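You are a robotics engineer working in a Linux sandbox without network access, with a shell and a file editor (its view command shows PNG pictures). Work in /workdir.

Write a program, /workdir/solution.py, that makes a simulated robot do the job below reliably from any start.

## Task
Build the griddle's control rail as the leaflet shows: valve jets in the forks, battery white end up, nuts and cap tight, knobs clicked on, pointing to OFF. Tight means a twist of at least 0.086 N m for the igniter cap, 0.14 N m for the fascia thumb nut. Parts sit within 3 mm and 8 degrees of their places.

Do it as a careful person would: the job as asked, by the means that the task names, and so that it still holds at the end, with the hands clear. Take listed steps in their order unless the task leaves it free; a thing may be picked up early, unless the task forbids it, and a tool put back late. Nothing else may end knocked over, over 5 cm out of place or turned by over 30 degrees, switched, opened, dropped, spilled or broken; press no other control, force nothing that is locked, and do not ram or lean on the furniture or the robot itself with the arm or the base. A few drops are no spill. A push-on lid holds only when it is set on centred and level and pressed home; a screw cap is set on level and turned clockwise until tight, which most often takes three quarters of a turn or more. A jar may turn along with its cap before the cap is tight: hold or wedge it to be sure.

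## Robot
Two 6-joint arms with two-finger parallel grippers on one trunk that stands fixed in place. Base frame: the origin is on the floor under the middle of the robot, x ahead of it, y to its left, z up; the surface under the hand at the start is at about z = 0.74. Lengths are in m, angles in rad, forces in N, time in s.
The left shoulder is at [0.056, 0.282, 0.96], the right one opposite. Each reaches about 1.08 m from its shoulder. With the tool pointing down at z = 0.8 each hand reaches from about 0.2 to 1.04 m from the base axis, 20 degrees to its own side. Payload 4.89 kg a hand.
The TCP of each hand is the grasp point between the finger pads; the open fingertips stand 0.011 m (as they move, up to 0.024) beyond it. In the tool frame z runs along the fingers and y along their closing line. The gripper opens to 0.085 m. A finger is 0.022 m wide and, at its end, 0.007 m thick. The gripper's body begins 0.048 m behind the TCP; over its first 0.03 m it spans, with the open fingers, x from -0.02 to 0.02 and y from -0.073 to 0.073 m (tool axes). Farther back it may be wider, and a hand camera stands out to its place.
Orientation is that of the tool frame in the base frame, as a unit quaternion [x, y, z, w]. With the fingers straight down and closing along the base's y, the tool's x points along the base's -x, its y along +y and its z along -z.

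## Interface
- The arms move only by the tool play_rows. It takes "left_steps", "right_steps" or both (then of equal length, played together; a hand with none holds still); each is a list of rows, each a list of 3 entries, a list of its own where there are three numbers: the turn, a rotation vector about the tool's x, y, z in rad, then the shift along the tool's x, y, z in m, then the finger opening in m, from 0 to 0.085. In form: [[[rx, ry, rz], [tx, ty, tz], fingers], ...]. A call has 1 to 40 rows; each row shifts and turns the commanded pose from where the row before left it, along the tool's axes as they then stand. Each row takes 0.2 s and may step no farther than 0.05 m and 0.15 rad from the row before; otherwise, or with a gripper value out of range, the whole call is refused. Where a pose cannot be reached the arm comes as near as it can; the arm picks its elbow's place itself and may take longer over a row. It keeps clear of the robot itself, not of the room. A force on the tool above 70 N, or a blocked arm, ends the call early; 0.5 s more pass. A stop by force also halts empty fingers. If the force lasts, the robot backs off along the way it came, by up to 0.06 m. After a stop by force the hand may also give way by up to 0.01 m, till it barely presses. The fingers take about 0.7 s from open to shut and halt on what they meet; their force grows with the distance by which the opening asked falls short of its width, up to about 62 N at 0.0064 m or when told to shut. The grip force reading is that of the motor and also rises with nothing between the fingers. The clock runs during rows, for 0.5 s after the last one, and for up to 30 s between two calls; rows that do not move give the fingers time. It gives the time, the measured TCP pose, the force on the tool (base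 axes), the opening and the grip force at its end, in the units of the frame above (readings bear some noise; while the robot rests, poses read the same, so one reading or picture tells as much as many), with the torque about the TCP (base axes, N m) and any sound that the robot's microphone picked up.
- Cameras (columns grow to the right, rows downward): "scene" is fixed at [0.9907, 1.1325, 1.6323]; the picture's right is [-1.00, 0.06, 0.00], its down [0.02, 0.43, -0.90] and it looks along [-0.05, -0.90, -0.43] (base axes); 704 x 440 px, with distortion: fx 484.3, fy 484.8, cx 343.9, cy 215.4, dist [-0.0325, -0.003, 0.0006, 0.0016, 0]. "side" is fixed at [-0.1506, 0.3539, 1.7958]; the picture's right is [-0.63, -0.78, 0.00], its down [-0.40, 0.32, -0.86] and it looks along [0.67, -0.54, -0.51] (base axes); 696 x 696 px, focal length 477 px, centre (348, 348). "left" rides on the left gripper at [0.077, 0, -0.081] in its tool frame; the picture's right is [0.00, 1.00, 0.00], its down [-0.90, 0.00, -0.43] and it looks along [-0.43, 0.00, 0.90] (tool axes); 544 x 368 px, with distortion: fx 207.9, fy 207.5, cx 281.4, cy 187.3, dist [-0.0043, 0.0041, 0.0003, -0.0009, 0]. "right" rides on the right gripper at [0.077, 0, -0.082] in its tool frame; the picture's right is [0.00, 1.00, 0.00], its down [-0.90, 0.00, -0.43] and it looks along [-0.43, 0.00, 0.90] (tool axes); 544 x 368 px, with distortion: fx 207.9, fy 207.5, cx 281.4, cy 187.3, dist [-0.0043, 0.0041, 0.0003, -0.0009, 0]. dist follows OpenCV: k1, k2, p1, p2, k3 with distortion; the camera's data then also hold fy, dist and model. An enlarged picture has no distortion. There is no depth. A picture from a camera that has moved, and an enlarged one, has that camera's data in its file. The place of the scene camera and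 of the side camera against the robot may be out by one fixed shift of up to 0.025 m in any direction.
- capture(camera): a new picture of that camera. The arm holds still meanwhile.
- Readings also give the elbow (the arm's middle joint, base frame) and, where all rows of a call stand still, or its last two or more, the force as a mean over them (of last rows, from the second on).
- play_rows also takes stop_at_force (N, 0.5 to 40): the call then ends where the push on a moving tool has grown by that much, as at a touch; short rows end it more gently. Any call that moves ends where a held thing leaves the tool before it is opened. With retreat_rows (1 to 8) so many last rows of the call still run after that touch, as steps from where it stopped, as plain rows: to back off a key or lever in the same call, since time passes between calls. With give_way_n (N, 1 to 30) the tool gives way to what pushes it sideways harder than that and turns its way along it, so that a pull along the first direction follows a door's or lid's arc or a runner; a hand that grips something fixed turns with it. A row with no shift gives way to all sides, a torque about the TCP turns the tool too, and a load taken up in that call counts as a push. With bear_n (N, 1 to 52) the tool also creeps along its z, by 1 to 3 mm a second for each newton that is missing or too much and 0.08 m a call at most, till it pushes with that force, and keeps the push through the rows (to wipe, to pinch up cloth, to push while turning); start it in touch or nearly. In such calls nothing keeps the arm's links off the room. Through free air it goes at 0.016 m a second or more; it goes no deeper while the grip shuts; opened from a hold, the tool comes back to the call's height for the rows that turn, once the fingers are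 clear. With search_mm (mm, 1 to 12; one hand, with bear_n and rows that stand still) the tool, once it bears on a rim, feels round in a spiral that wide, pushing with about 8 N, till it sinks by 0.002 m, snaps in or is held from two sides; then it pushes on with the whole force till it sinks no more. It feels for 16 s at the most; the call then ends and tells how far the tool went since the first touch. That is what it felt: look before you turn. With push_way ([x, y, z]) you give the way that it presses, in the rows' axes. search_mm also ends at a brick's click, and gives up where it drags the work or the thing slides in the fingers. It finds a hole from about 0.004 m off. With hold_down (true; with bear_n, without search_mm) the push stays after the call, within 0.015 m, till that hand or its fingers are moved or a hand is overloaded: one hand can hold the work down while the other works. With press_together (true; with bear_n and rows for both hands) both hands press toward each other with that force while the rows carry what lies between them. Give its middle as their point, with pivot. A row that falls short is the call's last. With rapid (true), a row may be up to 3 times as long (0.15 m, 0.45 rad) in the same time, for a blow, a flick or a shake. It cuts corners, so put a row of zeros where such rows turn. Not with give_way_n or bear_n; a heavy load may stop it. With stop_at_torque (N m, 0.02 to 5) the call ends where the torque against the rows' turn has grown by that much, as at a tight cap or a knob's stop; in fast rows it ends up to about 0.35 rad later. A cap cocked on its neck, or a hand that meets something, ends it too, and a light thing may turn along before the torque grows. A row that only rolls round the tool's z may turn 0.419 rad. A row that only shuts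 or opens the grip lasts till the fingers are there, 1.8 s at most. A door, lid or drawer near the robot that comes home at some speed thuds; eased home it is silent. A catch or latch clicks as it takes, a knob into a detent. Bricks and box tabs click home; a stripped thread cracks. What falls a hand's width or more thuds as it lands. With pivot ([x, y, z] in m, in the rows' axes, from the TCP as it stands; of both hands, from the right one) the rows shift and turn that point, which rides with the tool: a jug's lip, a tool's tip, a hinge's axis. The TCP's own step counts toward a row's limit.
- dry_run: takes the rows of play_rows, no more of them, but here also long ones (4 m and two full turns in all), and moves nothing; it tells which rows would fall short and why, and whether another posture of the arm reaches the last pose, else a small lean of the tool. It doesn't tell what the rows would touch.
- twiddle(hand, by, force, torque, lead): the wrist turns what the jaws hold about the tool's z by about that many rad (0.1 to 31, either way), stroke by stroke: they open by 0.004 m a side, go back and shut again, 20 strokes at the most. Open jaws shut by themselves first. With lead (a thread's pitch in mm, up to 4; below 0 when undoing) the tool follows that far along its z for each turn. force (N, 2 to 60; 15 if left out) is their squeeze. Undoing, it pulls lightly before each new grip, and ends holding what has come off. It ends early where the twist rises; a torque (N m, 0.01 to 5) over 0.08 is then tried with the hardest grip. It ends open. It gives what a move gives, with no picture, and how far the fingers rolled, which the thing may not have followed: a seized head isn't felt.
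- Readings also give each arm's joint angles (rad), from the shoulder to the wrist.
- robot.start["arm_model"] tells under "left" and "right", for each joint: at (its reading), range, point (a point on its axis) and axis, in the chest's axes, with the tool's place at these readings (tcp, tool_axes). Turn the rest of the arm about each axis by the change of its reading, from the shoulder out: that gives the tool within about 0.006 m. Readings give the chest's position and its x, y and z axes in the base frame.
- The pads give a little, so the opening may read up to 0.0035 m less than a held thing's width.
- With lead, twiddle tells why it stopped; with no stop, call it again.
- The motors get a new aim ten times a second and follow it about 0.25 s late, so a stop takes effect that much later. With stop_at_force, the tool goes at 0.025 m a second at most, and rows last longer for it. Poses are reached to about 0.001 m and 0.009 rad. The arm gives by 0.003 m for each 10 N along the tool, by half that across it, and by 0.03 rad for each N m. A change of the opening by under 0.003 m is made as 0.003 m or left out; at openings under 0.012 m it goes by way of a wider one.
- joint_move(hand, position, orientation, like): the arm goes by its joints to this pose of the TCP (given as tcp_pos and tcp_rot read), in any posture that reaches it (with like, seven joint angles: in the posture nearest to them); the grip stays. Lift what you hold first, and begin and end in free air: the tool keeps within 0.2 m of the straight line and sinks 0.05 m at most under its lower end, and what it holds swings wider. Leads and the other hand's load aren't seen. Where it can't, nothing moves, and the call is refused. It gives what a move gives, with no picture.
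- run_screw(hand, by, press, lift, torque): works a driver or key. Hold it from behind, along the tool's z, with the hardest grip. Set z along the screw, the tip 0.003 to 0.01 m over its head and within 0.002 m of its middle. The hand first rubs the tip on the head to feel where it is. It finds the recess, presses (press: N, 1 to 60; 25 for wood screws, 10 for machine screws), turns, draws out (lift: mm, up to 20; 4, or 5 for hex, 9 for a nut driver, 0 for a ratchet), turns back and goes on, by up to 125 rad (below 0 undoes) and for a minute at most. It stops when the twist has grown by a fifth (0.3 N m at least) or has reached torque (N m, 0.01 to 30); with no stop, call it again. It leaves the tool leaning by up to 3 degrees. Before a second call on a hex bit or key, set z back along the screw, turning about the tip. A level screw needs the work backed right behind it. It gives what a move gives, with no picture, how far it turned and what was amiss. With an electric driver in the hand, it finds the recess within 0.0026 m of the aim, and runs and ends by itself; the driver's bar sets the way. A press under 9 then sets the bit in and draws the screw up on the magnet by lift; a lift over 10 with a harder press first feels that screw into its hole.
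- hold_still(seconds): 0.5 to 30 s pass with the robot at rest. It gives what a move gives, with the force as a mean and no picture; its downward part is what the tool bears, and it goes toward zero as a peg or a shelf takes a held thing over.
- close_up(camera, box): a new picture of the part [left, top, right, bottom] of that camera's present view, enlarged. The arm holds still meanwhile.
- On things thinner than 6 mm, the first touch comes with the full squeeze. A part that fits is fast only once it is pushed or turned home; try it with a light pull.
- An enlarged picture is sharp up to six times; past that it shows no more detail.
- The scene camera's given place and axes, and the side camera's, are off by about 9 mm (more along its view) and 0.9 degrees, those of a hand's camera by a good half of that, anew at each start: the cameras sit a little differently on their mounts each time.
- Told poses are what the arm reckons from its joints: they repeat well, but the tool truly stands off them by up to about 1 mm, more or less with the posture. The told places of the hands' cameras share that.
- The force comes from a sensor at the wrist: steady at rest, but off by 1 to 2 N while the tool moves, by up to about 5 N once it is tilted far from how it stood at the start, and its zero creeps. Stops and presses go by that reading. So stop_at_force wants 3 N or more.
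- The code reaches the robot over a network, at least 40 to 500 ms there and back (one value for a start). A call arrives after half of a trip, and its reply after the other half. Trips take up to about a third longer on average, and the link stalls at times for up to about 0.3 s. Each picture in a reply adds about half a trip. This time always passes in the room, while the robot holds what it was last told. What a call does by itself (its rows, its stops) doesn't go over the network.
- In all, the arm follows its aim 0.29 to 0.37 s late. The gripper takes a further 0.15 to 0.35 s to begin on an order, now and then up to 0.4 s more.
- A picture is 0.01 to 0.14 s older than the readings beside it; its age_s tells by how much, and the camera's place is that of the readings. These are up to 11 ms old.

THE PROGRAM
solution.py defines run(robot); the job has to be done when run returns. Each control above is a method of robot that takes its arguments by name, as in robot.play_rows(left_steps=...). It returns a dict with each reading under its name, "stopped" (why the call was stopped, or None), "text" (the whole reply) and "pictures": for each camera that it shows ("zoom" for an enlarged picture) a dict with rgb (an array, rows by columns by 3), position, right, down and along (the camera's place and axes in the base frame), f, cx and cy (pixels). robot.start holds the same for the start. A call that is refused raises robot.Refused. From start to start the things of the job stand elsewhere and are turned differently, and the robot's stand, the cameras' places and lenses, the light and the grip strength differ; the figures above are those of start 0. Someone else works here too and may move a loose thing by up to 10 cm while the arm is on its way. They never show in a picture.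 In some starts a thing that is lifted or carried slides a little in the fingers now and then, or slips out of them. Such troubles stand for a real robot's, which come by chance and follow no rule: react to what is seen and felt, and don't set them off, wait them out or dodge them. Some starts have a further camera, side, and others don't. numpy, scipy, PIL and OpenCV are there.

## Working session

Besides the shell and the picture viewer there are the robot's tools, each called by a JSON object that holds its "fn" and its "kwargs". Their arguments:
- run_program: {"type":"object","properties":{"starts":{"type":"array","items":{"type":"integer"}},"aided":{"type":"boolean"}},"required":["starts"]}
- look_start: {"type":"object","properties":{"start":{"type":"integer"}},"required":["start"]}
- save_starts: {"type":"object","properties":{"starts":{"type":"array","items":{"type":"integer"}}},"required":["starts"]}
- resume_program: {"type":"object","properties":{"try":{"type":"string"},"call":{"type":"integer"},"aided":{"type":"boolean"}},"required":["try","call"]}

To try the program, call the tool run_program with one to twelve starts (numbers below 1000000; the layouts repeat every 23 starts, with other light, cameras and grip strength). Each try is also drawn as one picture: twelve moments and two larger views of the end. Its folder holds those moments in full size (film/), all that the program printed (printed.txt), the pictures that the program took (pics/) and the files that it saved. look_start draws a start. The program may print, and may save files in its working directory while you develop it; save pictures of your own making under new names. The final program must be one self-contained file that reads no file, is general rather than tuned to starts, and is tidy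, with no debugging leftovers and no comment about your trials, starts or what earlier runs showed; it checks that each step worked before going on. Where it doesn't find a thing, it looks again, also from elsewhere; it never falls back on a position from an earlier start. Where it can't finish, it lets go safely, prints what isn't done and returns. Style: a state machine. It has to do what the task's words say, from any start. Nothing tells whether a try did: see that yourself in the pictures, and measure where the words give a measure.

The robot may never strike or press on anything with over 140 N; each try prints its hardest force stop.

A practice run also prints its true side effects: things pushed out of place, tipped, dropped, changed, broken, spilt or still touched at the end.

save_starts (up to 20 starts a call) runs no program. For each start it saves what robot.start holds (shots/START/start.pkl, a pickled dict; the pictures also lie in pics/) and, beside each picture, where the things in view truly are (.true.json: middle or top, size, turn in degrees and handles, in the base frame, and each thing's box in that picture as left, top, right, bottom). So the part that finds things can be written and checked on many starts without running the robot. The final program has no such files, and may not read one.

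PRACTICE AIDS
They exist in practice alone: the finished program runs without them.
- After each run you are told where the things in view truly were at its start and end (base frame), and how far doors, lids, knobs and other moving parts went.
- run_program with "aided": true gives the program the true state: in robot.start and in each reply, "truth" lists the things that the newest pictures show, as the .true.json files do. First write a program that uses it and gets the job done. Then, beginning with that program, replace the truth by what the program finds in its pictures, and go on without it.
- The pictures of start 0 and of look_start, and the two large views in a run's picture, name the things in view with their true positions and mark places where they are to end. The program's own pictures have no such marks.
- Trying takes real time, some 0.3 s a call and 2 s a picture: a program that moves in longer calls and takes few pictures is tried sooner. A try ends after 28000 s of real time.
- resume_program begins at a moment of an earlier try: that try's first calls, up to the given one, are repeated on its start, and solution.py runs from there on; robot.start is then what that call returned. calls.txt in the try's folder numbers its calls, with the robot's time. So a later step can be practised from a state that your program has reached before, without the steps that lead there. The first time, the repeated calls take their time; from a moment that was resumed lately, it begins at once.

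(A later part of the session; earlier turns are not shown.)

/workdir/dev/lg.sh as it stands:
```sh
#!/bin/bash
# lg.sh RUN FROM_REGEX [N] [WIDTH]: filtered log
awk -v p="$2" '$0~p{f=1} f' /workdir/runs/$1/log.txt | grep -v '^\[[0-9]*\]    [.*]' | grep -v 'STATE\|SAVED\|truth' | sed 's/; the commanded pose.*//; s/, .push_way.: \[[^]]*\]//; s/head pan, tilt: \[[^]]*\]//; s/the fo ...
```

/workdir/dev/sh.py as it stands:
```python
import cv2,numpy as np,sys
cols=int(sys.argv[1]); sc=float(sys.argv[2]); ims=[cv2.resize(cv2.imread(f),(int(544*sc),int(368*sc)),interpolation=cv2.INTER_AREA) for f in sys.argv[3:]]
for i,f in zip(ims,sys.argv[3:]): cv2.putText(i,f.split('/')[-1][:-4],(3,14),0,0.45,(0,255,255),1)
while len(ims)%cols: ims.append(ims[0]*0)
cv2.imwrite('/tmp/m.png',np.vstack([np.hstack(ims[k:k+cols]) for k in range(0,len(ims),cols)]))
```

{"fn": "run_program", "kwargs": {"starts": [42,50,51,31,34,36,37,46], "aided": true}}

```text
start 42: the program ran to its end; ended at 2205 s after 876 calls; force stops 0; side effects: none; picture: runs/024_start42/film.png
truly, at the start (base frame, m): gas valve middle [0.852, 0.228, 0.783], turned -83.0 degrees; gas valve middle [0.774, 0.173, 0.783], turned 35.0 degrees; gas valve middle [0.738, 0.002, 0.783], turned 164.0 degrees; gas valve middle [0.972, 0.226, 0.783], turned -66.0 degrees; igniter barrel middle [0.74, 0.094, 0.778], turned 166.0 degrees; igniter battery middle [0.687, -0.227, 0.765], turned 156.0 degrees; control fascia middle [1.011, -0.244, 0.752], turned -90.0 degrees; burner knob middle [0.886, -0.614, 0.753], turned 16.0 degrees; burner knob middle [0.756, -0.448, 0.765], turned 159.0 degrees; burner knob middle [0.958, -0.548, 0.765], turned 33.0 degrees; burner knob middle [0.82, -0.484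, 0.765], turned -122.0 degrees; igniter cap middle [0.739, -0.284, 0.766], turned 91.0 degrees; fascia thumb nut middle [0.671, -0.155, 0.747], turned 162.0 degrees; fascia thumb nut middle [0.74, -0.35, 0.759], turned -90.0 degrees
truly, at the end (base frame, m): gas valve middle [0.855, -0.018, 0.823], turned -89.0 degrees; gas valve middle [0.859, -0.243, 0.823], turned -89.0 degrees; gas valve middle [0.86, -0.308, 0.823], turned -89.0 degrees; gas valve middle [0.856, -0.082, 0.823], turned -87.0 degrees; igniter barrel middle [0.843, -0.163, 0.818], turned 89.0 degrees; igniter battery middle [0.843, -0.163, 0.829], turned 144.0 degrees; control fascia middle [0.843, -0.164, 0.824], turned -89.0 degrees; burner knob middle [0.883, -0.611, 0.753], turned 31.0 degrees; burner knob middle [0.76, -0.526, 0.765], turned 166.0 degrees; burner knob middle [0.842, -0.083, 0.846], turned -78.0 degrees; burner knob middle [0.841, -0.018, 0.846], turned -89.0 degrees; igniter cap middle [0.843, -0.163, 0.848], turned 58.0 degrees; fascia thumb nut middle [0.846, -0.358, 0.837], turned 123.0 degrees; fascia thumb nut middle [0.84, 0.032, 0.837], turned -126.0 degrees
verify: the knob is not seen in its place
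fasten: the knob does not go into its place
fasten: the knob does not go into its place
fasten: the knob does not go into its place
fasten: the knob does not go into its place
fasten: the knob does not go into its place
fasten: the knob does not go into its place
pick: the fingers did not close well on the knob
Not done: knob

start 50: the program ran to its end; ended at 1411 s after 561 calls; force stops 0; side effects: none; picture: runs/024_start50/film.png
truly, at the start (base frame, m): gas valve middle [0.823, 0.279, 0.783], turned -121.0 degrees; gas valve middle [0.912, 0.191, 0.783], turned 61.0 degrees; gas valve middle [0.67, 0.132, 0.783], turned 60.0 degrees; gas valve middle [0.763, 0.304, 0.783], turned -21.0 degrees; igniter barrel middle [0.735, 0.208, 0.778], turned 127.0 degrees; igniter battery middle [0.61, -0.146, 0.765], turned 130.0 degrees; control fascia middle [0.961, -0.076, 0.752], turned 92.0 degrees; burner knob middle [0.731, -0.557, 0.753], turned -93.0 degrees; burner knob middle [0.626, -0.457, 0.753], turned -29.0 degrees; burner knob middle [0.879, -0.45, 0.765], turned 141.0 degrees; burner knob middle [0.924, -0.38, 0.765], turned 175.0 degrees; igniter cap middle [0.617, -0.276, 0.754], turned 151.0 degrees; fascia thumb nut middle [0.624, -0.233, 0.747], turned 177.0 degrees; fascia thumb nut middle [0.69, -0.3, 0.759], turned -90.0 degrees; gas rail middle [0.795, -0.102, 0.798], turned -90.0 degrees
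truly, at the end (base frame, m): gas valve middle [0.809, -0.194, 0.823], turned -89.0 degrees; gas valve middle [0.81, -0.034, 0.823], turned -89.0 degrees; gas valve middle [0.809, -0.26, 0.823], turned -90.0 degrees; gas valve middle [0.809, 0.03, 0.823], turned -90.0 degrees; igniter barrel middle [0.795, -0.115, 0.818], turned -2.0 degrees; igniter battery middle [0.795, -0.115, 0.829], turned 131.0 degrees; control fascia middle [0.794, -0.114, 0.824], turned -90.0 degrees; burner knob middle [0.795, -0.26, 0.846], turned -90.0 degrees; burner knob middle [0.795, 0.03, 0.846], turned -90.0 degrees; burner knob middle [0.795, -0.035, 0.846], turned -90.0 degrees; burner knob middle [0.795, -0.195, 0.846], turned -91.0 degrees; igniter cap middle [0.795, -0.115, 0.848], turned 124.0 degrees; fascia thumb nut middle [0.795, 0.08, 0.837], turned 178.0 degrees; fascia thumb nut middle [0.794, -0.31, 0.837], turned -106.0 degrees
set_down: the barrel slipped from the fingers
pick: the nut slipped from the fingers
line_up: the knob slipped from the fingers
set_down: the knob slipped from the fingers
The control rail is built.

start 51: the program ran to its end; ended at 1198 s after 452 calls; force stops 0; side effects: none; picture: runs/024_start51/film.png
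truly, at the start (base frame, m): gas valve middle [0.867, 0.33, 0.783], turned -144.0 degrees; gas valve middle [0.787, 0.327, 0.783], turned -76.0 degrees; gas valve middle [0.799, 0.423, 0.783], turned 154.0 degrees; gas valve middle [0.696, 0.154, 0.783], turned 75.0 degrees; igniter barrel middle [0.68, 0.243, 0.778], turned 150.0 degrees; igniter battery middle [0.635, -0.082, 0.765], turned -55.0 degrees; control fascia middle [0.902, 0.073, 0.757], turned 92.0 degrees; burner knob middle [0.617, -0.25, 0.753], turned 176.0 degrees; burner knob middle [0.72, -0.396, 0.76], turned -35.0 degrees; burner knob middle [0.753, -0.298, 0.765], turned -106.0 degrees; burner knob middle [0.839, -0.337, 0.765], turned 47.0 degrees; igniter cap middle [0.679, -0.089, 0.766], turned -41.0 degrees; fascia thumb nut middle [0.626, 0.006, 0.751], turned 92.0 degrees; fascia thumb nut middle [0.69, -0.15, 0.759], turned -90.0 degrees; gas rail middle [0.795, 0.048, 0.798], turned -90.0 degrees
truly, at the end (base frame, m): gas valve middle [0.81, -0.046, 0.823], turned -91.0 degrees; gas valve middle [0.81, 0.18, 0.823], turned -89.0 degrees; gas valve middle [0.81, 0.114, 0.823], turned -91.0 degrees; gas valve middle [0.81, -0.11, 0.823], turned -90.0 degrees; igniter barrel middle [0.795, 0.035, 0.818], turned 88.0 degrees; igniter battery middle [0.795, 0.034, 0.829], turned -60.0 degrees; control fascia middle [0.794, 0.034, 0.824], turned -90.0 degrees; burner knob middle [0.795, 0.179, 0.846], turned -91.0 degrees; burner knob middle [0.795, 0.114, 0.846], turned -90.0 degrees; burner knob middle [0.795, -0.111, 0.846], turned -90.0 degrees; burner knob middle [0.795, -0.046, 0.846], turned -90.0 degrees; igniter cap middle [0.795, 0.035, 0.848], turned -77.0 degrees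; fascia thumb nut middle [0.795, -0.16, 0.837], turned -163.0 degrees; fascia thumb nut middle [0.795, 0.23, 0.837], turned -77.0 degrees
The control rail is built.

start 31: the program ran to its end; ended at 1223 s after 484 calls; force stops 0; side effects: none; picture: runs/024_start31/film.png
truly, at the start (base frame, m): gas valve middle [0.687, 0.22, 0.783], turned 64.0 degrees; gas valve middle [0.686, 0.152, 0.783], turned 178.0 degrees; gas valve middle [0.901, 0.172, 0.783], turned 99.0 degrees; gas valve middle [0.751, 0.234, 0.783], turned 8.0 degrees; igniter barrel middle [0.693, 0.097, 0.778], turned -3.0 degrees; igniter battery middle [0.87, -0.096, 0.777], turned 68.0 degrees; control fascia middle [0.925, -0.165, 0.757], turned -90.0 degrees; burner knob middle [0.839, -0.58, 0.765], turned 43.0 degrees; burner knob middle [0.705, -0.582, 0.765], turned 11.0 degrees; burner knob middle [0.766, -0.43, 0.765], turned -174.0 degrees; burner knob middle [0.934, -0.448, 0.765], turned -56.0 degrees; igniter cap middle [0.59, -0.308, 0.754], turned -155.0 degrees; fascia thumb nut middle [0.608, -0.234, 0.747], turned 20.0 degrees; fascia thumb nut middle [0.712, -0.344, 0.759], turned 130.0 degrees; gas rail middle [0.795, -0.152, 0.798], turned -90.0 degrees; griddle board middle [0.81, -0.165, 0.753], turned -90.0 degrees
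truly, at the end (base frame, m): gas valve middle [0.811, -0.244, 0.823], turned -89.0 degrees; gas valve middle [0.811, -0.309, 0.823], turned -89.0 degrees; gas valve middle [0.811, -0.019, 0.823], turned -90.0 degrees; gas valve middle [0.811, -0.084, 0.823], turned -90.0 degrees; igniter barrel middle [0.796, -0.164, 0.818], turned -92.0 degrees; igniter battery middle [0.796, -0.165, 0.829], turned 76.0 degrees; control fascia middle [0.797, -0.164, 0.824], turned -90.0 degrees; burner knob middle [0.797, -0.244, 0.846], turned -91.0 degrees; burner knob middle [0.797, -0.019, 0.846], turned -89.0 degrees; burner knob middle [0.796, -0.309, 0.846], turned -89.0 degrees; burner knob middle [0.796, -0.084, 0.846], turned -91.0 degrees; igniter cap middle [0.796, -0.164, 0.848], turned 80.0 degrees; fascia thumb nut middle [0.796, 0.031, 0.837], turned -2.0 degrees; fascia thumb nut middle [0.796, -0.359, 0.837], turned 105.0 degrees
pick: the valve slipped from the fingers
The control rail is built.

start 34: the program ran to its end; ended at 1254 s after 472 calls; force stops 0; side effects: none; picture: runs/024_start34/film.png
truly, at the start (base frame, m): gas valve middle [0.699, 0.133, 0.783], turned 98.0 degrees; gas valve middle [0.77, 0.239, 0.783], turned 126.0 degrees; gas valve middle [0.882, 0.306, 0.783], turned 107.0 degrees; gas valve middle [0.784, 0.322, 0.783], turned 103.0 degrees; igniter barrel middle [0.691, 0.329, 0.778], turned 4.0 degrees; igniter battery middle [0.62, 0.005, 0.747], turned 88.0 degrees; control fascia middle [0.947, -0.022, 0.757], turned 95.0 degrees; burner knob middle [0.677, -0.493, 0.761], turned -62.0 degrees; burner knob middle [0.634, -0.405, 0.759], turned 87.0 degrees; burner knob middle [0.789, -0.363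, 0.765], turned -143.0 degrees; burner knob middle [0.891, -0.341, 0.765], turned -132.0 degrees; igniter cap middle [0.609, -0.076, 0.754], turned 83.0 degrees; fascia thumb nut middle [0.649, -0.123, 0.759], turned 2.0 degrees; fascia thumb nut middle [0.68, -0.268, 0.759], turned 35.0 degrees; gas rail middle [0.795, -0.052, 0.798], turned -90.0 degrees; griddle board middle [0.81, -0.065, 0.753], turned -90.0 degrees
truly, at the end (base frame, m): gas valve middle [0.81, -0.21, 0.823], turned -89.0 degrees; gas valve middle [0.81, 0.015, 0.823], turned -90.0 degrees; gas valve middle [0.81, 0.08, 0.823], turned -90.0 degrees; gas valve middle [0.81, -0.145, 0.823], turned -90.0 degrees; igniter barrel middle [0.795, -0.065, 0.818], turned -2.0 degrees; igniter battery middle [0.795, -0.065, 0.829], turned -67.0 degrees; control fascia middle [0.796, -0.066, 0.824], turned -90.0 degrees; burner knob middle [0.796, -0.145, 0.846], turned -90.0 degrees; burner knob middle [0.796, -0.21, 0.846], turned -90.0 degrees; burner knob middle [0.795, 0.08, 0.846], turned -90.0 degrees; burner knob middle [0.795, 0.015, 0.846], turned -90.0 degrees; igniter cap middle [0.795, -0.065, 0.848], turned 45.0 degrees; fascia thumb nut middle [0.795, 0.13, 0.837], turned -7.0 degrees; fascia thumb nut middle [0.795, -0.26, 0.837], turned 32.0 degrees
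pick: the fingers did not close well on the nut
The control rail is built.

start 36: the program ran to its end; ended at 905 s after 414 calls; force stops 0; side effects: none; picture: runs/024_start36/film.png
truly, at the start (base frame, m): gas valve middle [0.705, 0.201, 0.783], turned -169.0 degrees; gas valve middle [0.938, 0.37, 0.783], turned 85.0 degrees; gas valve middle [0.864, 0.3, 0.783], turned -139.0 degrees; gas valve middle [1.0, 0.318, 0.783], turned -23.0 degrees; igniter barrel middle [0.702, 0.29, 0.778], turned -2.0 degrees; igniter battery middle [0.678, -0.038, 0.765], turned 60.0 degrees; control fascia middle [0.992, 0.031, 0.757], turned 93.0 degrees; burner knob middle [0.8, -0.431, 0.765], turned -51.0 degrees; burner knob middle [0.703, -0.34, 0.765], turned 13.0 degrees; burner knob middle [0.932, -0.356, 0.765], turned -141.0 degrees; burner knob middle [0.961, -0.29, 0.765], turned 112.0 degrees; igniter cap middle [0.676, 0.036, 0.754], turned -132.0 degrees; fascia thumb nut middle [0.746, -0.157, 0.759], turned 81.0 degrees; fascia thumb nut middle [0.74, -0.2, 0.759], turned -90.0 degrees
truly, at the end (base frame, m): gas valve middle [0.86, -0.16, 0.823], turned -90.0 degrees; gas valve middle [0.86, 0.065, 0.823], turned -90.0 degrees; gas valve middle [0.86, 0.13, 0.823], turned -90.0 degrees; gas valve middle [1.047, 0.314, 0.753], turned -170.0 degrees; igniter barrel middle [0.845, -0.015, 0.818], turned 1.0 degrees; igniter battery middle [0.678, -0.038, 0.765], turned 60.0 degrees; control fascia middle [0.992, 0.031, 0.757], turned 93.0 degrees; burner knob middle [0.8, -0.431, 0.765], turned -51.0 degrees; burner knob middle [0.703, -0.34, 0.765], turned 13.0 degrees; burner knob middle [0.932, -0.356, 0.765],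 turned -141.0 degrees; burner knob middle [0.962, -0.29, 0.765], turned 112.0 degrees; igniter cap middle [0.676, 0.036, 0.754], turned -132.0 degrees; fascia thumb nut middle [0.746, -0.157, 0.759], turned 81.0 degrees; fascia thumb nut middle [0.74, -0.2, 0.759], turned -90.0 degrees
pick: the fingers did not close well on the valve
pick: the fingers did not close well on the valve
set_down: the valve slipped from the fingers
pick: the valve is not where it was
choose: there is no way to take a valve
pick: the fingers met something on the way to the valve
choose: there is no way to take a valve
pick: the valve is not where it was
choose: no loose valve is known
pick: the valve is not where it was
pick: the valve is not where it was
Not done: valve, fascia, nut, battery, cap, knob

start 37: the program ran to its end; ended at 1019 s after 442 calls; force stops 0; side effects: none; picture: runs/024_start37/film.png
truly, at the start (base frame, m): gas valve middle [0.927, 0.351, 0.783], turned -158.0 degrees; gas valve middle [0.81, 0.441, 0.783], turned 138.0 degrees; gas valve middle [0.862, 0.36, 0.783], turned 115.0 degrees; gas valve middle [0.691, 0.252, 0.783], turned -37.0 degrees; igniter barrel middle [0.655, 0.416, 0.778], turned 35.0 degrees; igniter battery middle [0.612, 0.005, 0.765], turned -6.0 degrees; control fascia middle [0.929, 0.013, 0.757], turned 84.0 degrees; burner knob middle [0.749, -0.42, 0.755], turned -158.0 degrees; burner knob middle [0.665, -0.254, 0.765], turned -20.0 degrees; burner knob middle [0.896, -0.357, 0.765], turned 98.0 degrees; burner knob middle [0.941, -0.244, 0.765], turned 46.0 degrees; igniter cap middle [0.626, -0.038, 0.754], turned -90.0 degrees; fascia thumb nut middle [0.637, 0.024, 0.751], turned -90.0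 degrees; fascia thumb nut middle [0.69, -0.15, 0.759], turned -90.0 degrees; gas rail middle [0.795, 0.048, 0.798], turned -90.0 degrees
truly, at the end (base frame, m): gas valve middle [0.811, 0.179, 0.823], turned -90.0 degrees; gas valve middle [0.811, -0.045, 0.823], turned -88.0 degrees; gas valve middle [0.811, 0.114, 0.823], turned -90.0 degrees; gas valve middle [0.811, -0.111, 0.823], turned -90.0 degrees; igniter barrel middle [0.796, 0.034, 0.818], turned 0.0 degrees; igniter battery middle [0.612, 0.005, 0.765], turned -6.0 degrees; control fascia middle [0.797, 0.034, 0.824], turned -90.0 degrees; burner knob middle [0.749, -0.42, 0.755], turned -158.0 degrees; burner knob middle [0.665, -0.254, 0.765], turned -20.0 degrees; burner knob middle [0.897, -0.358, 0.765], turned 98.0 degrees; burner knob middle [0.941, -0.244, 0.765], turned 46.0 degrees; igniter cap middle [0.626, -0.038, 0.754], turned -90.0 degrees; fascia thumb nut middle [0.637, 0.024, 0.751], turned -90.0 degrees; fascia thumb nut middle [0.796, 0.229, 0.837], turned -85.0 degrees
line_up: the barrel slipped from the fingers
choose: no loose barrel is known
pick: the left arm fell short of its aim
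pick: the left arm fell short of its aim
pick: the left arm fell short of its aim
pick: the left arm fell short of its aim
pick: the left arm fell short of its aim
pick: the left arm fell short of its aim
pick: the left arm fell short of its aim
pick: the left arm fell short of its aim
Not done: nut, battery, cap, knob

start 46: the program ran to its end; ended at 1305 s after 534 calls; force stops 0; side effects: none; picture: runs/024_start46/film.png
truly, at the start (base frame, m): gas valve middle [0.934, 0.297, 0.783], turned -42.0 degrees; gas valve middle [0.751, 0.214, 0.783], turned 58.0 degrees; gas valve middle [0.658, 0.285, 0.783], turned 84.0 degrees; gas valve middle [0.839, 0.268, 0.783], turned 95.0 degrees; igniter barrel middle [0.699, 0.148, 0.778], turned -30.0 degrees; igniter battery middle [0.636, 0.017, 0.765], turned -115.0 degrees; control fascia middle [0.925, -0.065, 0.757], turned -90.0 degrees; burner knob middle [0.744, -0.505, 0.753], turned 88.0 degrees; burner knob middle [0.67, -0.471, 0.765], turned 120.0 degrees; burner knob middle [0.894, -0.357, 0.765], turned -160.0 degrees; burner knob middle [0.772, -0.454, 0.765], turned -91.0 degrees; igniter cap middle [0.608, -0.164, 0.754], turned -98.0 degrees; fascia thumb nut middle [0.631, -0.22, 0.747], turned 64.0 degrees; fascia thumb nut middle [0.67, -0.247, 0.759], turned -84.0 degrees; gas rail middle [0.795, -0.052, 0.798], turned -90.0 degrees; griddle board middle [0.81, -0.065, 0.753], turned -90.0 degrees
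truly, at the end (base frame, m): gas valve middle [0.811, 0.016, 0.823], turned -89.0 degrees; gas valve middle [0.811, -0.209, 0.823], turned -90.0 degrees; gas valve middle [0.811, 0.081, 0.823], turned -89.0 degrees; gas valve middle [0.811, -0.144, 0.823], turned -90.0 degrees; igniter barrel middle [0.796, -0.064, 0.818], turned -92.0 degrees; igniter battery middle [0.795, -0.064, 0.829], turned -133.0 degrees; control fascia middle [0.796, -0.063, 0.824], turned -90.0 degrees; burner knob middle [0.796, 0.016, 0.846], turned -90.0 degrees; burner knob middle [0.796, 0.081, 0.846], turned -90.0 degrees; burner knob middle [0.796, -0.144, 0.846], turned -92.0 degrees; burner knob middle [0.796, -0.209, 0.846], turned -91.0 degrees; igniter cap middle [0.796, -0.064, 0.848], turned -131.0 degrees; fascia thumb nut middle [0.795, -0.259, 0.837], turned -112.0 degrees; fascia thumb nut middle [0.796, 0.131, 0.837], turned -88.0 degrees
set_down: the spot for setting a part down is not free
pick: the nut is not where it was
The control rail is built.
```

```bash
cd /workdir; dev/lg.sh 024_start42 "SAVED state10" 100 230
```

```text
[373] MOVE knob [ 820.9 -485. 766.2] yaw -32.4 tilt 0.0 s 0.80 ('right', True, 0.004) [ 0.8404 -0.0189 0.8338]
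[375] refound knob [ 820.7 -485. 766. ] yaw -31.8 tilt 0.0 s 0.80 [-0.1497 0.002 -0.1264]
[377] > 12 r {'stop_at_force': 5} [ 820.1 -484.3 786.4] F [-0.5 0.4 0.3] M [-0.05 -0.09 -0.01] w 0.0357 
[379] shut 0.024 0.0239
[382] hold 0.82 0.82 0.82 [ 0.07 0.05 -0.43 -0.88 -0.25 1.31] [-0.08 -0.24 0.2 ]
[382] track 0.69 [-0. -0. 0. -0.08 -0.36 0.76]
[382] counterpart [-0. -0. -0. -0.52 0.43 -0. ]
[386] > 15 r {'stop_at_force': 4} [839.3 -18.4 869.2] F [-1.3 -0.3 0.4] M [ 0.05 -0.2 0. ] w 0.0239 stopped in row 15 (right hand): touch
[386] touch (1.48, ([-0.32, 0.21]), ([ 0.04, -0.07, 0.17]))
[387] > 6 r {'bear_n': 10} [839.6 -18.3 869. ] F [-1.6 -0.5 9.9] M [-0.02 -0.06 -0.02] w 0.0239 
[387] height (1.29, ([0.11, 0.38]), ([ 0.15, -0.3 , 0.17]))
[388] > 6 r {'bear_n': 22} [839.6 -18.5 868.9] F [-3.2 -0.4 21.9] M [ 0.03 -0.02 -0.01] w 0.0239 
[389] > 6 r {'bear_n': 34} [840.1 -18.5 868.6] F [-6.2 -1.8 33. ] M [ 0.05 -0.04 -0.02] w 0.0239 
[390] > 6 r {'bear_n': 44} [839.9 -18.7 865.5] F [-5.4 -1.8 43.6] M [-0.19 0.06 -0.01] w 0.0239 heard: snap
[390] pressed (-2.21, ([ 0.88, -0.02]), ([ 0.14, -1.1 , 0.17])) snap
[391] > 6 r {'bear_n': 2} [840.5 -18.5 865.7] F [0.1 0.1 2.8] M [ 0.04 -0.17 0. ] w 0.0239 
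[394] after 0.76 [-0.07 0.24 -0.18 -0.06 0.33 0.44]
[394] DONE knob
[394] MOVE knob [ 957.9 -548.1 766.3] yaw 122.5 tilt 0.0 s 0.80 ('right', True, 0.004) [ 0.8414 -0.0842 0.8338]
[396] refound knob [ 957.9 -548. 766.3] yaw 122.7 tilt 0.0 s 0.80 [ 0.0132 0.0541 -0.0893]
[398] > 13 r {'stop_at_force': 5} [ 957.4 -549. 786.4] F [-0.7 -0.3 -0.2] M [ 0.04 -0.1 0.01] w 0.0357 
[400] shut 0.024 0.0239
[403] hold 0.78 0.78 0.78 [-0.06 0.04 -0.09 -0.55 -0.23 1.81] [ 0.34 -0.21 0.53]
[403] track 0.74 [0. 0. 0.01 0.2 0.6 0.35]
[403] counterpart [ 0. -0. 0. 0.1 -0.08 0. ]
[407] > 15 r {'stop_at_force': 4} [841.5 -83.5 886.5] F [-1. 0. 0.1] M [ 0.01 -0.12 -0.01] w 0.0236 stopped in row 6 (right hand): touch
[407] touch (18.86, ([0.12, 0.27]), ([-0.29, 0.07, -0.18]))
[408] > 6 r {'bear_n': 10} [841.4 -83.3 886.4] F [-2.9 -0.7 10.4] M [0.01 0.01 0. ] w 0.0236 
[409] hold 0.73 0.73 0.8 [ 0.01 -0.04 -6.34 -0.7 -0.16 0.5 ] [-0.3 -0.15 -0.08]
[409] height (18.84, ([-0.22, 0.61]), ([-0.16, 0. , 6.16]))
[410] > 3 r {'bear_n': 10, 'search_mm': 4} [840.4 -83.9 869.2] F [-0.7 0.1 1.3] M [-0.03 -0.07 -0.03] w 0.0236 the right tool went since the first touch: [-0.0009, -0.0006, -0.0171] | stopped in row 3 (right hand): it sank and bea
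[411] > 6 r {'bear_n': 10} [840.6 -83.6 869. ] F [-2.4 -0.5 10.8] M [-0.02 -0.01 -0.04] w 0.0236 
[411] height (1.44, ([-0.55, 0.44]), ([ 0.01, -0.81, 6.39]))
[412] > 6 r {'bear_n': 22} [840.6 -83.6 868.9] F [-4.9 -1.9 21. ] M [-0.04 0.06 -0.02] w 0.0236 
[413] > 6 r {'bear_n': 34} [841.4 -83.3 868.6] F [-6.4 -0.9 34.2] M [-0.02 0.01 -0.01] w 0.0236 
[414] > 6 r {'bear_n': 44} [841. -83.5 865.8] F [-7.8 -2.1 43.2] M [-0.15 0.05 -0.05] w 0.0236 heard: snap
[414] pressed (-1.75, ([0.32, 0.61]), ([ 0.08, -1.62, 6.27])) snap
[415] > 6 r {'bear_n': 2} [841.4 -83.7 866.1] F [-0.1 0.4 2.3] M [-0.04 -0.2 0. ] w 0.0236 
[418] after 0.75 [-0.06 -0.07 8.7 -0.24 -0.27 0.72]
[422] track 0.75 [ 0. -0. -0.11 -0.06 -0.05 0.78]
[422] after 0.81 [-0.18 -0.13 8.19 0.07 -0.08 1.03]
[422] SETBACK the knob is not seen in its place
[423] > hold_still r {'seconds': 0.5} [ 830.8 -124.5 938.4] F [-0.8 0.6 -0.4] M [-0.07 -0.12 -0.02] w 0.0853 
[435] track 0.76 [-0. 0. -0.03 0.18 -0.32 0.66]
[435] still there knob [ 756. -449. 765.9] yaw -111.5 tilt 0.0 s 0.78 0.7789
[435] still there knob [ 886.1 -613.9 754.1] yaw 106.7 tilt 0.0 s 0.80 0.8198
[435] HAVE knob [ 756. -449. 765.9] yaw -111.5 tilt 0.0 s 0.78
[435] HAVE knob [ 886.1 -613.9 754.1] yaw 106.7 tilt 0.0 s 0.80
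[435] MOVE knob [ 886.1 -613.9 754.1] yaw 106.7 tilt 0.0 s 0.80 ('right', True, 0.004) [ 0.8417 -0.084 0.8338]
[437] refound knob [ 886.2 -614. 754. ] yaw 106.3 tilt 0.0 s 0.78 [ 0.0495 -0.0707 -0.0314]
[439] > 12 r {'stop_at_force': 5} [ 886. -615. 773.9] F [-0.9 -0.1 0.4] M [ 0.01 -0.14 -0.01] w 0.0347 
[441] shut 0.024 0.0239
[444] hold 0.8 0.8 0.8 [-0. 0.03 -0.07 -0.39 -0.2 0.44] [-0.1 -0.2 0.02]
[444] track 0.68 [ 0. 0. 0.01 -0.15 0.28 0.49]
[444] counterpart [-0. -0. -0. -0.18 -0.36 0. ]
[448] > 15 r {'stop_at_force': 4} [841.3 -84.2 893.2] F [-1. -0.4 0.4] M [ 0.06 -0.16 -0.01] w 0.0239 stopped in row 3 (right hand): touch
[448] touch (25.93, ([-0.25, -0.05]), ([-0.23, 0.09, 0.26]))
[449] > 6 r {'bear_n': 10} [841.5 -83.9 893.4] F [-2.2 -1. 10.1] M [ 0.04 -0.02 0.02] w 0.0239 
[450] hold 0.77 0.78 0.77 [ 0.07 0.04 -0.07 -0.3 -0.05 0.45] [-0.03 -0.04 0.07]
[450] height (26.06, ([-0.01, 0.37]), ([-0.05, -0.07, 0.44]))
[451] > 3 r {'bear_n': 10, 'search_mm': 4} [842.5 -79.7 892.8] F [-1.7 -0.7 4.7] M [ 0.06 -0.23 -0.01] w 0.0239 the right tool went since the first touch: [0.0011, 0.0044, -0.0007]
[452] > 6 r {'bear_n': 10} [842.6 -79.6 892.8] F [-2.9 -0.9 9. ] M [ 0.01 -0.14 -0.02] w 0.0239 
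[453] hold 0.79 0.78 0.79 [ 0.06 0.01 0.2 -0.22 0. -0.47] [-0.35 0. -0.29]
[453] height (25.76, ([0.69, 4.63]), ([-0.1 , 0.03, -1.36]))
[453] pressed (25.76, ([0.69, 4.63]), ([-0.1 , 0.03, -1.36])) 
[454] > 6 r {'bear_n': 2} [842.4 -79.7 892.9] F [-1.5 0.1 0.3] M [-0.01 -0.21 -0.01] w 0.0239 
[457] hold 0.79 0.79 0.79 [ 0.05 0. 0.33 -0.14 -0.02 0.21] [-0.01 -0.02 0.03]
[457] track 0.68 [ 0. 0. 0.01 -0.09 0.27 0.44]
[457] counterpart [ 0. 0. -0. 0.05 -0.39 -0. ]
[461] > 15 r {'stop_at_force': 4} [842.2 -84.1 892.7] F [-1. 0.1 0.7] M [ 0.02 -0.12 0.01] w 0.0239 stopped in row 3 (right hand): touch
[461] touch (25.67, ([ 0.32, -0.02]), ([ 0.06, -0.32, -0.1 ]))
[462] > 6 r {'bear_n': 10} [842.2 -84. 892.7] F [-2.1 -0.5 8.9] M [ 0.01 -0.02 0. ] w 0.0239 
[463] hold 0.78 0.78 0.78 [ 0.07 0.01 -0.13 0.02 -0. -0.05] [-0.01 -0. -0.01]
[463] height (25.69, ([0.32, 0.1 ]), ([ 0.13, -0.32, 0.03]))
[464] > 3 r {'bear_n': 10, 'search_mm': 4} [844.1 -80.1 892.4] F [-3.3 0.3 7.2] M [ 0.01 -0.07 -0.01] w 0.0239 the right tool went since the first touch: [0.0019, 0.0039, -0.0003]
[465] > 6 r {'bear_n': 10} [844.3 -80.1 892.4] F [-3.9 0.3 9.9] M [-0.04 -0.05 -0.01] w 0.0239 
[466] hold 0.78 0.78 0.78 [ 0.04 -0.01 0.05 -0.03 -0.01 -0.3 ] [-0.15 -0.01 -0.14]
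[466] height (25.54, ([2.01, 4.02]), ([ 0.17, 0.15, -0.36]))
[466] pressed (25.54, ([2.01, 4.02]), ([ 0.17, 0.15, -0.36])) 
[467] > 6 r {'bear_n': 2} [844.5 -80. 892.4] F [-1.4 -0.1 -0.5] M [ 0.02 -0.21 -0.01] w 0.0239 
[470] hold 0.81 0.81 0.81 [ 0.01 -0.02 0.15 -0.2 -0.01 0.27] [-0.03 -0.01 0.04]
[470] track 0.67 [ 0. 0. 0.01 0.18 -0.26 0.37]
[470] counterpart [ 0. -0. 0. 0. 0.05 0. ]
[474] > 15 r {'stop_at_force': 4} [842.8 -83.5 892.4] F [-0.9 0. 0.9] M [ 0. -0.12 0. ] w 0.0239 stopped in row 3 (right hand): touch
[474] touch (25.57, ([0.41, 0.24]), ([-0.16, 0.06, -0.06]))
[475] > 6 r {'bear_n': 10} [842.7 -83.4 892.2] F [-1.7 -0.1 9.4] M [ 0. -0.15 0. ] w 0.0239 
[476] hold 0.78 0.78 0.78 [ 0.04 0. -0.07 0.14 -0.02 -0.16] [ 0.04 -0.02 -0.01]
[476] height (25.37, ([0.54, 0.5 ]), ([ 0.11, -0.29, 0.01]))
[477] > 3 r {'bear_n': 10, 'search_mm': 4} [840.8 -88.5 891.9] F [-0.7 -2. 7.3] M [-0.06 -0.17 -0.03] w 0.0239 the right tool went since the first touch: [-0.0018, -0.0051, -0.0005]
[478] > 6 r {'bear_n': 10} [840.8 -88.3 891.9] F [-0.5 -2.6 8.9] M [-0.03 -0.09 -0.04] w 0.0239 
[479] hold 0.78 0.78 0.78 [ 0.06 0. 0.27 0.21 0.05 -0.88] [-0.21 0.04 -0.29]
[479] height (25.37, ([-1.77, -4.62]), ([-0.18, 0.05, -0.26]))
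[479] pressed (25.37, ([-1.77, -4.62]), ([-0.18, 0.05, -0.26])) 
[480] > 6 r {'bear_n': 2} [840.2 -86.7 892.1] F [-0.5 -0.3 0.4] M [ 0.04 -0.09 -0.01] w 0.0239 
[480] SETBACK the knob does not go into its place
[481] > hold_still r {'seconds': 0.5} [840.2 -86.7 892.1] F [-0.5 -0.3 0. ] M [ 0.06 -0.06 -0.02] w 0.0239 
[485] > 21 r {'stop_at_force': 4} [ 886.6 -614.2 772.1] F [-0.9 0.1 0.6] M [ 0.03 -0.11 -0.01] w 0.0239 stopped in row 15 (right hand): touch
[500] track 0.74 [ 0. -0. 0.17 0.02 -0.28 1.18]
[500] still there knob [ 756. -449. 765.9] yaw -111.5 tilt 0.0 s 0.78 0.7879
[504] inspect [ 0.8737 -0.6207 0.7648] ['knob'] knob [ 886.6 -613.2 754.1] yaw 105.9 tilt 0.0 s 0.80
```

```bash
cd /workdir && dev/lg.sh 024_start36 "SAVED state4" 130 230 | grep -v "still there\|HAVE"; grep -n " truth " runs/024_start36/log.txt | sed 's/^[0-9]*:\(\[[0-9]*\]\).*\((.gas valve., \[\(0\.9[0-9]*\|1\.[0-9]*\), [^)]*)\).*/\1 \2/' | cut -c1-150 | tail -14
```

```text
[262] MOVE valve [1045.7 317.7 754.2] yaw 78.5 tilt 116.4 s 0.47 ('left', False, 0.004) [0.759 0.0287 0.7853]
[265] refound valve [1045.9 316.9 754.2] yaw 79.2 tilt 116.2 s 0.37 [ 0.2564 -0.8254 -0.0278]
[265] SETBACK the valve is not where it was
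[266] > hold_still r {'seconds': 0.5} [ 478.1 -598.2 1048.6] F [-0.5 0.3 0.6] M [-0.03 -0.05 0.01] w 0.031 
[279] track 0.77 [0. 0. 0.06 0.09 0.27 0.59]
[284] inspect [1.0234 0.3033 0.7652] ['valve'] none
[288] inspect [1.0261 0.3323 0.7652] ['valve', 'knob'] valve [1047.9 314.3 752.8] yaw 81.0 tilt 112.2 s 0.65
[288] SETBACK there is no way to take a valve
[289] > hold_still r {'seconds': 0.5} [ 480.3 -599.5 1047.7] F [-0.7 1.1 0. ] M [-0.14 -0.07 0.01] w 0.0853 
[301] track 0.78 [ 0. -0. -0.09 0.06 -0.14 1.34]
[306] inspect [1.0255 0.3088 0.7652] ['valve'] valve [1046.6 315.5 752.7] yaw 78.6 tilt 115.4 s 0.54
[306] MOVE valve [1046.6 315.5 752.7] yaw 78.6 tilt 115.4 s 0.54 ('left', False, 0.004) [0.759 0.0287 0.7853]
[308] refound valve [1047.2 314.7 752.7] yaw 81.4 tilt 115.4 s 0.48 [ 0.5185 -0.7743 0.0392]
[310] > 13 l {'stop_at_force': 5} [1027.2 294. 785.7] F [ 0.3 -0.2 0.5] M [ 0.02 0.02 -0.01] w 0.0392 stopped in row 13 (left hand): touch
[311] SETBACK the fingers met something on the way to the valve
[312] > hold_still r {'seconds': 0.5} [ 479.6 -599.1 1050.6] F [-1.3 -1.3 0.8] M [ 0.2 -0.16 0. ] w 0.0853 
[324] track 0.79 [ 0. 0. 0.05 0.04 -0.05 0.76]
[328] inspect [ 1.022 -0.5905 0.7652] ['valve'] none
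[333] inspect [1.023 0.3061 0.7652] ['valve'] valve [1046.6 315.7 752.7] yaw 78.8 tilt 115.4 s 0.54
[333] SETBACK there is no way to take a valve
[334] > hold_still r {'seconds': 0.5} [ 479.6 -599.4 1050.4] F [-1. -0.1 -0.2] M [ 0.04 -0.11 0.01] w 0.0853 
[346] track 0.77 [ 0. 0. 0.08 -0.17 0.1 0.59]
[350] inspect [ 1.0213 -0.5205 0.7652] ['valve'] none
[355] inspect [1.0245 0.3025 0.7652] ['valve'] valve [1045.9 317.1 753.7] yaw 78.0 tilt 116.2 s 0.48
[355] MOVE valve [1045.9 317.1 753.7] yaw 78.0 tilt 116.2 s 0.48 ('left', False, 0.004) [0.759 0.0287 0.7853]
[357] refound valve [1046.1 316.5 753.7] yaw 79.3 tilt 116.0 s 0.38 [ 0.2531 -0.5823 -0.0226]
[357] SETBACK the valve is not where it was
[358] > hold_still r {'seconds': 0.5} [ 480.4 -600.5 1049.1] F [-1.8 -0.4 0.4] M [ 0.07 -0.22 0.02] w 0.0853 
[370] track 0.76 [ 0. -0. -0.14 0.23 -0.28 1.28]
[370] SETBACK no loose valve is known
[371] > hold_still r {'seconds': 0.5} [ 749.6 -633.2 1049.9] F [-1.5 0.2 0. ] M [-0.01 -0.16 0.03] w 0.0853 
[383] track 0.77 [ 0. 0. 0.09 -0.2 0.06 0.96]
160:[112] truth [('igniter barrel', [0.845, -0.015, 0.818], 1.0, 0, [0.792, 0.845]), ('gas rail', [0.845, -0.002, 0.798], -90.0, 0, [0.752, 0.844])]
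[143] ('gas valve', [1.0, 0.318, 0.783], -23.0, 0, [0.752, 0.813])
[169] ('gas valve', [1.001, 0.318, 0.783], -22.0, 0, [0.752, 0.813])
[203] ('gas valve', [1.047, 0.314, 0.753], -170.0, 111, [0.728, 0.777])
[223] ('gas valve', [1.047, 0.314, 0.753], -170.0, 111, [0.728, 0.777])
[241] ('gas valve', [1.047, 0.314, 0.753], -170.0, 111, [0.728, 0.777])
[261] ('gas valve', [1.047, 0.314, 0.753], -170.0, 111, [0.728, 0.777])
[288] ('gas valve', [1.047, 0.314, 0.753], -170.0, 111, [0.728, 0.777])
[306] ('gas valve', [1.047, 0.314, 0.753], -170.0, 111, [0.728, 0.777])
[333] ('gas valve', [1.047, 0.314, 0.753], -170.0, 111, [0.728, 0.777])
[355] ('gas valve', [1.047, 0.314, 0.753], -170.0, 111, [0.728, 0.777])
[370] ('gas valve', [1.047, 0.314, 0.753], -170.0, 111, [0.728, 0.777])
[388] ('gas valve', [1.047, 0.314, 0.753], -170.0, 111, [0.728, 0.777])
[408] ('gas valve', [1.047, 0.314, 0.753], -170.0, 111, [0.728, 0.777])
```

```bash
cd /workdir && dev/lg.sh 024_start37 "SAVED state7" 14 260 | grep -v "still there\|HAVE"; grep -n -B8 -m1 "SETBACK the left arm fell" runs/024_start37/log.txt | cut -c1-420; grep -A40 -m1 "SETBACK the barrel slipped" runs/024_start37/log.txt | grep -v "still there\|HAVE\|   [.*]" | cut -c1-200; grep "inspect" runs/024_start37/log.txt | tail -8 | cut -c1-200
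```

```text
[316] MOVE nut [637.1 23.9 750.8] yaw -89.9 tilt 90.2 s 0.74 ('left', False, 0.0025) [ 0.6833 -0.0105 0.7631]
[318] SETBACK the left arm fell short of its aim
[319] > hold_still r {'seconds': 0.5} [ 479. -599.8 1048.1] F [ 0.6 -0.3 -0.3] M [ 0.03 0.07 -0.02] w 0.0853 
[332] track 0.74 [ 0. 0. -0.06 -0.39 0.18 0.18]
563-[316] after 0.87 [ 0.02 -0.16  0.04 -0.2   0.66 -0.29]
564-[316] DONE nut
565-[316] SAVED state7.pk
566-[316] STATE choose
567-[316] MOVE nut [637.1  23.9 750.8] yaw -89.9 tilt 90.2 s 0.74 ('left', False, 0.0025) [ 0.6833 -0.0105  0.7631]
568-[316] STATE pick
569-[317]    . 7 l  [696.4  29.8 819.6] F [-2.1  3.9  9.8] M [ 0.1  -1.03  0.35] w 0.0297 
570-[318]    . 2 l  [696.2  30.2 819.1] F [-0.7  4.8 16.5] M [ 0.1  -1.64  0.5 ] w 0.0297 
571:[318] SETBACK the left arm fell short of its aim
[99] SETBACK the barrel slipped from the fingers
[99] STATE recover
[100]    > hold_still r {'seconds': 0.5} [ 480.2 -600.9 1048.4] F [ 0.2 -0.2 -0.1] M [0.02 0.04 0.  ] w 0.0853 
[102] STATE look_round
[113] track 0.78 [-0.    0.   -0.02 -0.15 -0.03  0.11]
[118] inspect [0.6775 0.3715 0.7643] ['barrel', 'cap'] none
[83] inspect [0.8206 0.4515 0.7643] ['valve'] valve [810.6 440.6 782.8] yaw -132.4 tilt 0.0 s 0.84
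[87] inspect [0.927  0.3616 0.7643] ['valve'] valve [927.3 350.8 783. ] yaw -68.4 tilt 0.0 s 0.81
[91] inspect [0.8773 0.3659 0.7643] ['valve', 'battery'] valve [863.  360.3 783.1] yaw -155.1 tilt 0.0 s 0.82
[118] inspect [0.6775 0.3715 0.7643] ['barrel', 'cap'] none
[122] inspect [0.6621 0.3387 0.7643] ['barrel', 'cap'] none
[126] inspect [0.6829 0.3876 0.7643] ['barrel', 'cap'] none
[130] inspect [0.6959 0.3599 0.7643] ['barrel', 'cap', 'nut'] none
[148] inspect [0.6869 0.4369 0.7643] ['barrel', 'cap'] barrel [691.3 429.1 778.3] yaw 23.0 tilt 0.0 s 0.86
```

```bash
cd /workdir && sed -n '/^\[143\]/,/^\[204\]/p' runs/024_start36/log.txt | grep -v "still there\|HAVE\|STATE\|truth\|   \*" | cut -c1-200 | grep -v "   \. [0-9]* r"; sed -n '/^\[314\]/,/^\[321\]/p' runs/024_start37/log.txt | grep "   [.>]" | cut -c1-300; ls runs/024_start37/film runs/024_start36/*.jpg | tr '\n' ' '; python3 dev/sh.py 3 0.8 runs/024_start36/refound_1[3-9]*.jpg runs/024_start36/refound_308.jpg
```

```text
[143] inspect [1.0007 0.3092 0.7652] ['valve'] valve [1000.4  318.6  783.9] yaw 67.2 tilt 0.0 s 0.86
[143] MOVE valve [1000.4  318.6  783.9] yaw 67.2 tilt 0.0 s 0.86 ('left', False, 0.004) [0.7323 0.1432 0.7532]
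[144]    . 24 l  [989.3 318.6 846.5] F [ 0.2 -0.4  0.2] M [ 0.07  0.05 -0.02] w 0.0396 
[145] refound valve [1000.6  319.   784. ] yaw 67.2 tilt 0.0 s 0.85 [0.1834 0.3592 0.0621]
[146]    . 2 l  [989.6 317.7 842.4] F [ 0.3 -0.5  0.5] M [ 0.08  0.05 -0.01] w 0.0396 
[147]    > 13 l {'stop_at_force': 5} [995.4 303.4 784.4] F [ 0.1 -0.3  0.2] M [0.06 0.02 0.  ] w 0.0396 
[148]    . 2 l  [995.5 303.5 784.7] F [ 0.2 -0.4  0.6] M [0.1  0.04 0.  ] w 0.0396 
[149]    . 1 l  [995.5 303.5 784.7] F [0.3 0.  0.4] M [ 0.02  0.02 -0.01] w 0.031 
[149] shut 0.0283 0.031
[150]    . 1 l  [995.5 303.5 784.8] F [-0.1 -0.2  0.3] M [0.05 0.   0.  ] w 0.0425 
[151]    . 3 l  [989.6 318.9 847.6] F [ 0.6 -0.5  0.2] M [ 0.08  0.1  -0.04] w 0.0425 
[151] SETBACK the fingers did not close well on the valve
[152]    > hold_still r {'seconds': 0.5} [ 480.2 -599.5 1050.5] F [-1.1 -0.2 -0.4] M [ 0.03 -0.14  0.01] w 0.0853 
[153]    . 7 l  [986.2 319.  896.8] F [ 0.6 -0.1  0.1] M [ 0.02  0.08 -0.04] w 0.0425 
[154]    . 28 l  [ 748.1  272.8 1047.4] F [ 0.4  0.6 -0.7] M [-0.07  0.06 -0.02] w 0.0853 
[156]    . 7 l  [ 749.6   13.  1047.6] F [ 0.1  0.4 -0.3] M [-0.04  0.02 -0.02] w 0.0853 
[158]    . 15 l  [ 477.9  599.3 1051. ] F [-0.1  0.2 -0.3] M [-0.02 -0.02 -0.02] w 0.0853 
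[164] track 0.8 [ 0.   -0.   -0.04  0.27 -0.16  1.17]
[166]    . 14 l  [987.  306.4 887.4] F [ 0.  -0.1 -0.5] M [ 0.03 -0.03  0.01] w 0.0853 
[168]    . 11 l  [986.5 360.6 868.6] F [ 0.2 -0.6  0.6] M [ 0.13  0.05 -0.01] w 0.0853 
[169] inspect [1.002  0.3069 0.7652] ['valve'] valve [1000.9  318.7  783.5] yaw 67.7 tilt 0.0 s 0.86
[169] MOVE valve [1000.9  318.7  783.5] yaw 67.7 tilt 0.0 s 0.86 ('left', False, 0.004) [0.7323 0.1432 0.7532]
[170]    . 24 l  [988.6 321.6 882.9] F [ 0.4 -0.5  0.4] M [ 0.09  0.08 -0.03] w 0.0187 
[171] refound valve [1001.2  319.4  783.6] yaw 67.6 tilt 0.0 s 0.85 [0.2981 0.7562 0.0627]
[172]    . 2 l  [989.1 321.  878.5] F [ 0.5 -0.4  0.5] M [ 0.07  0.09 -0.02] w 0.0187 
[173]    > 13 l {'stop_at_force': 5} [994.9 306.8 820.8] F [ 0.3 -0.1  0.6] M [ 0.03  0.05 -0.02] w 0.0187 
[174]    . 2 l  [995.  307.  820.8] F [ 0.3 -0.2  0.3] M [ 0.04  0.06 -0.02] w 0.0187 
[175]    . 1 l  [994.8 306.9 820.7] F [-0.4 -0.5  0.5] M [ 0.04  0.06 -0.01] w 0.0079 
[175] shut 0.0078 0.0079
[176]    . 4 l  [994.7 306.9 850.3] F [ 0.5 -0.7 -0.5] M [ 0.1   0.09 -0.03] w 0.0079 
[177]    > 17 l  [942.  282.6 930.2] F [ 0.3 -0.2  0.3] M [ 0.05  0.06 -0.02] w 0.0 stopped in row 4 (left hand): the held thing left the tool
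[177] SETBACK the valve slipped from the fingers
[178]    > hold_still r {'seconds': 0.5} [ 481.  -599.9 1050.3] F [-1.5  0.4  0. ] M [-0.07 -0.21  0.01] w 0.0853 
[179]    . 1 l  [941.9 282.9 930.1] F [0.4 0.  0.2] M [ 0.    0.07 -0.02] w 0.0 
[180]    . 26 l  [ 799.4  363.5 1047.9] F [ 0.5  0.  -0.4] M [ 0.02  0.06 -0.02] w 0.0853 
[182]    . 7 l  [ 799.1  103.3 1048.5] F [-0.2  0.1 -0.3] M [ 0.   -0.02 -0.01] w 0.0853 
[184]    . 14 l  [ 478.1  599.5 1050.9] F [ 0.3  0.3 -0.2] M [-0.02  0.01  0.  ] w 0.0853 
[190] track 0.8 [ 0.    0.    0.02 -0.07 -0.07  0.57]
[194] inspect [ 1.0217 -0.5902  0.7652] ['valve'] none
[198] inspect [ 1.0147 -0.5341  0.7652] ['valve'] none
[200]    . 15 l  [1008.2  309.3  887. ] F [0.3 0.  0.1] M [ 0.01  0.03 -0.03] w 0.0853 
[202]    . 11 l  [1003.2  377.   868.5] F [ 1.  -0.5  1.6] M [ 0.19  0.16 -0.11] w 0.0853 
[203] inspect [1.0229 0.3092 0.7652] ['valve'] valve [1045.7  317.7  754.2] yaw 78.5 tilt 116.4 s 0.47
[203] MOVE valve [938.5 371.  784.2] yaw 175.0 tilt 0.0 s 0.84 ('left', True, 0.004) [0.8457 0.0659 0.7932]
[204]    . 11 l  [953.7 369.9 857.2] F [ 0.6  0.5 -0.1] M [-0.05  0.08 -0.01] w 0.0324 
[314]    . 1 l  [796.6 229.5 859.1] F [-0.5  0.4  0.1] M [-0.08 -0.07  0.  ] w 0.0416 
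[315]    . 4 l  [796.3 229.1 923.9] F [-0.2  0.5 -0.2] M [-0.06 -0.02  0.  ] w 0.0416 
[317]    . 7 l  [696.4  29.8 819.6] F [-2.1  3.9  9.8] M [ 0.1  -1.03  0.35] w 0.0297 
[318]    . 2 l  [696.2  30.2 819.1] F [-0.7  4.8 16.5] M [ 0.1  -1.64  0.5 ] w 0.0297 
[319]    > hold_still r {'seconds': 0.5} [ 479.  -599.8 1048.1] F [ 0.6 -0.3 -0.3] M [ 0.03  0.07 -0.02] w 0.0853 
[320]    . 7 l  [690.3  31.9 859.4] F [-1.3 -2.  -0.7] M [ 0.2   0.01 -0.22] w 0.0297 
[321]    . 2 l  [698.1  29.7 870. ] F [-1.1 -1.8 -0.2] M [ 0.17 -0.04 -0.15] w 0.0297 
runs/024_start36/after_113.jpg runs/024_start36/after_224.jpg runs/024_start36/after_242.jpg runs/024_start36/after_262.jpg runs/024_start36/present_104.jpg runs/024_start36/present_212.jpg runs/024_start36/present_233.jpg runs/024_start36/present_253.jpg runs/024_start36/refound_115.jpg runs/024_start36/refound_145.jpg runs/024_start36/refound_171.jpg runs/024_start36/refound_205.jpg runs/024_start36/refound_226.jpg runs/024_start36/refound_246.jpg runs/024_start36/refound_265.jpg runs/024_start36/refound_308.jpg runs/024_start36/refound_357.jpg runs/024_start36/refound_390.jpg runs/024_start36/refound_410.jpg runs/024_start36/refound_97.jpg  runs/024_start37/film: 00_0s.png 01_36s.png 02_66s.png 03_112s.png 04_165s.png 05_206s.png 06_295s.png 07_369s.png 08_510s.png 09_796s.png 10_886s.png 11_1019s.png 
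```

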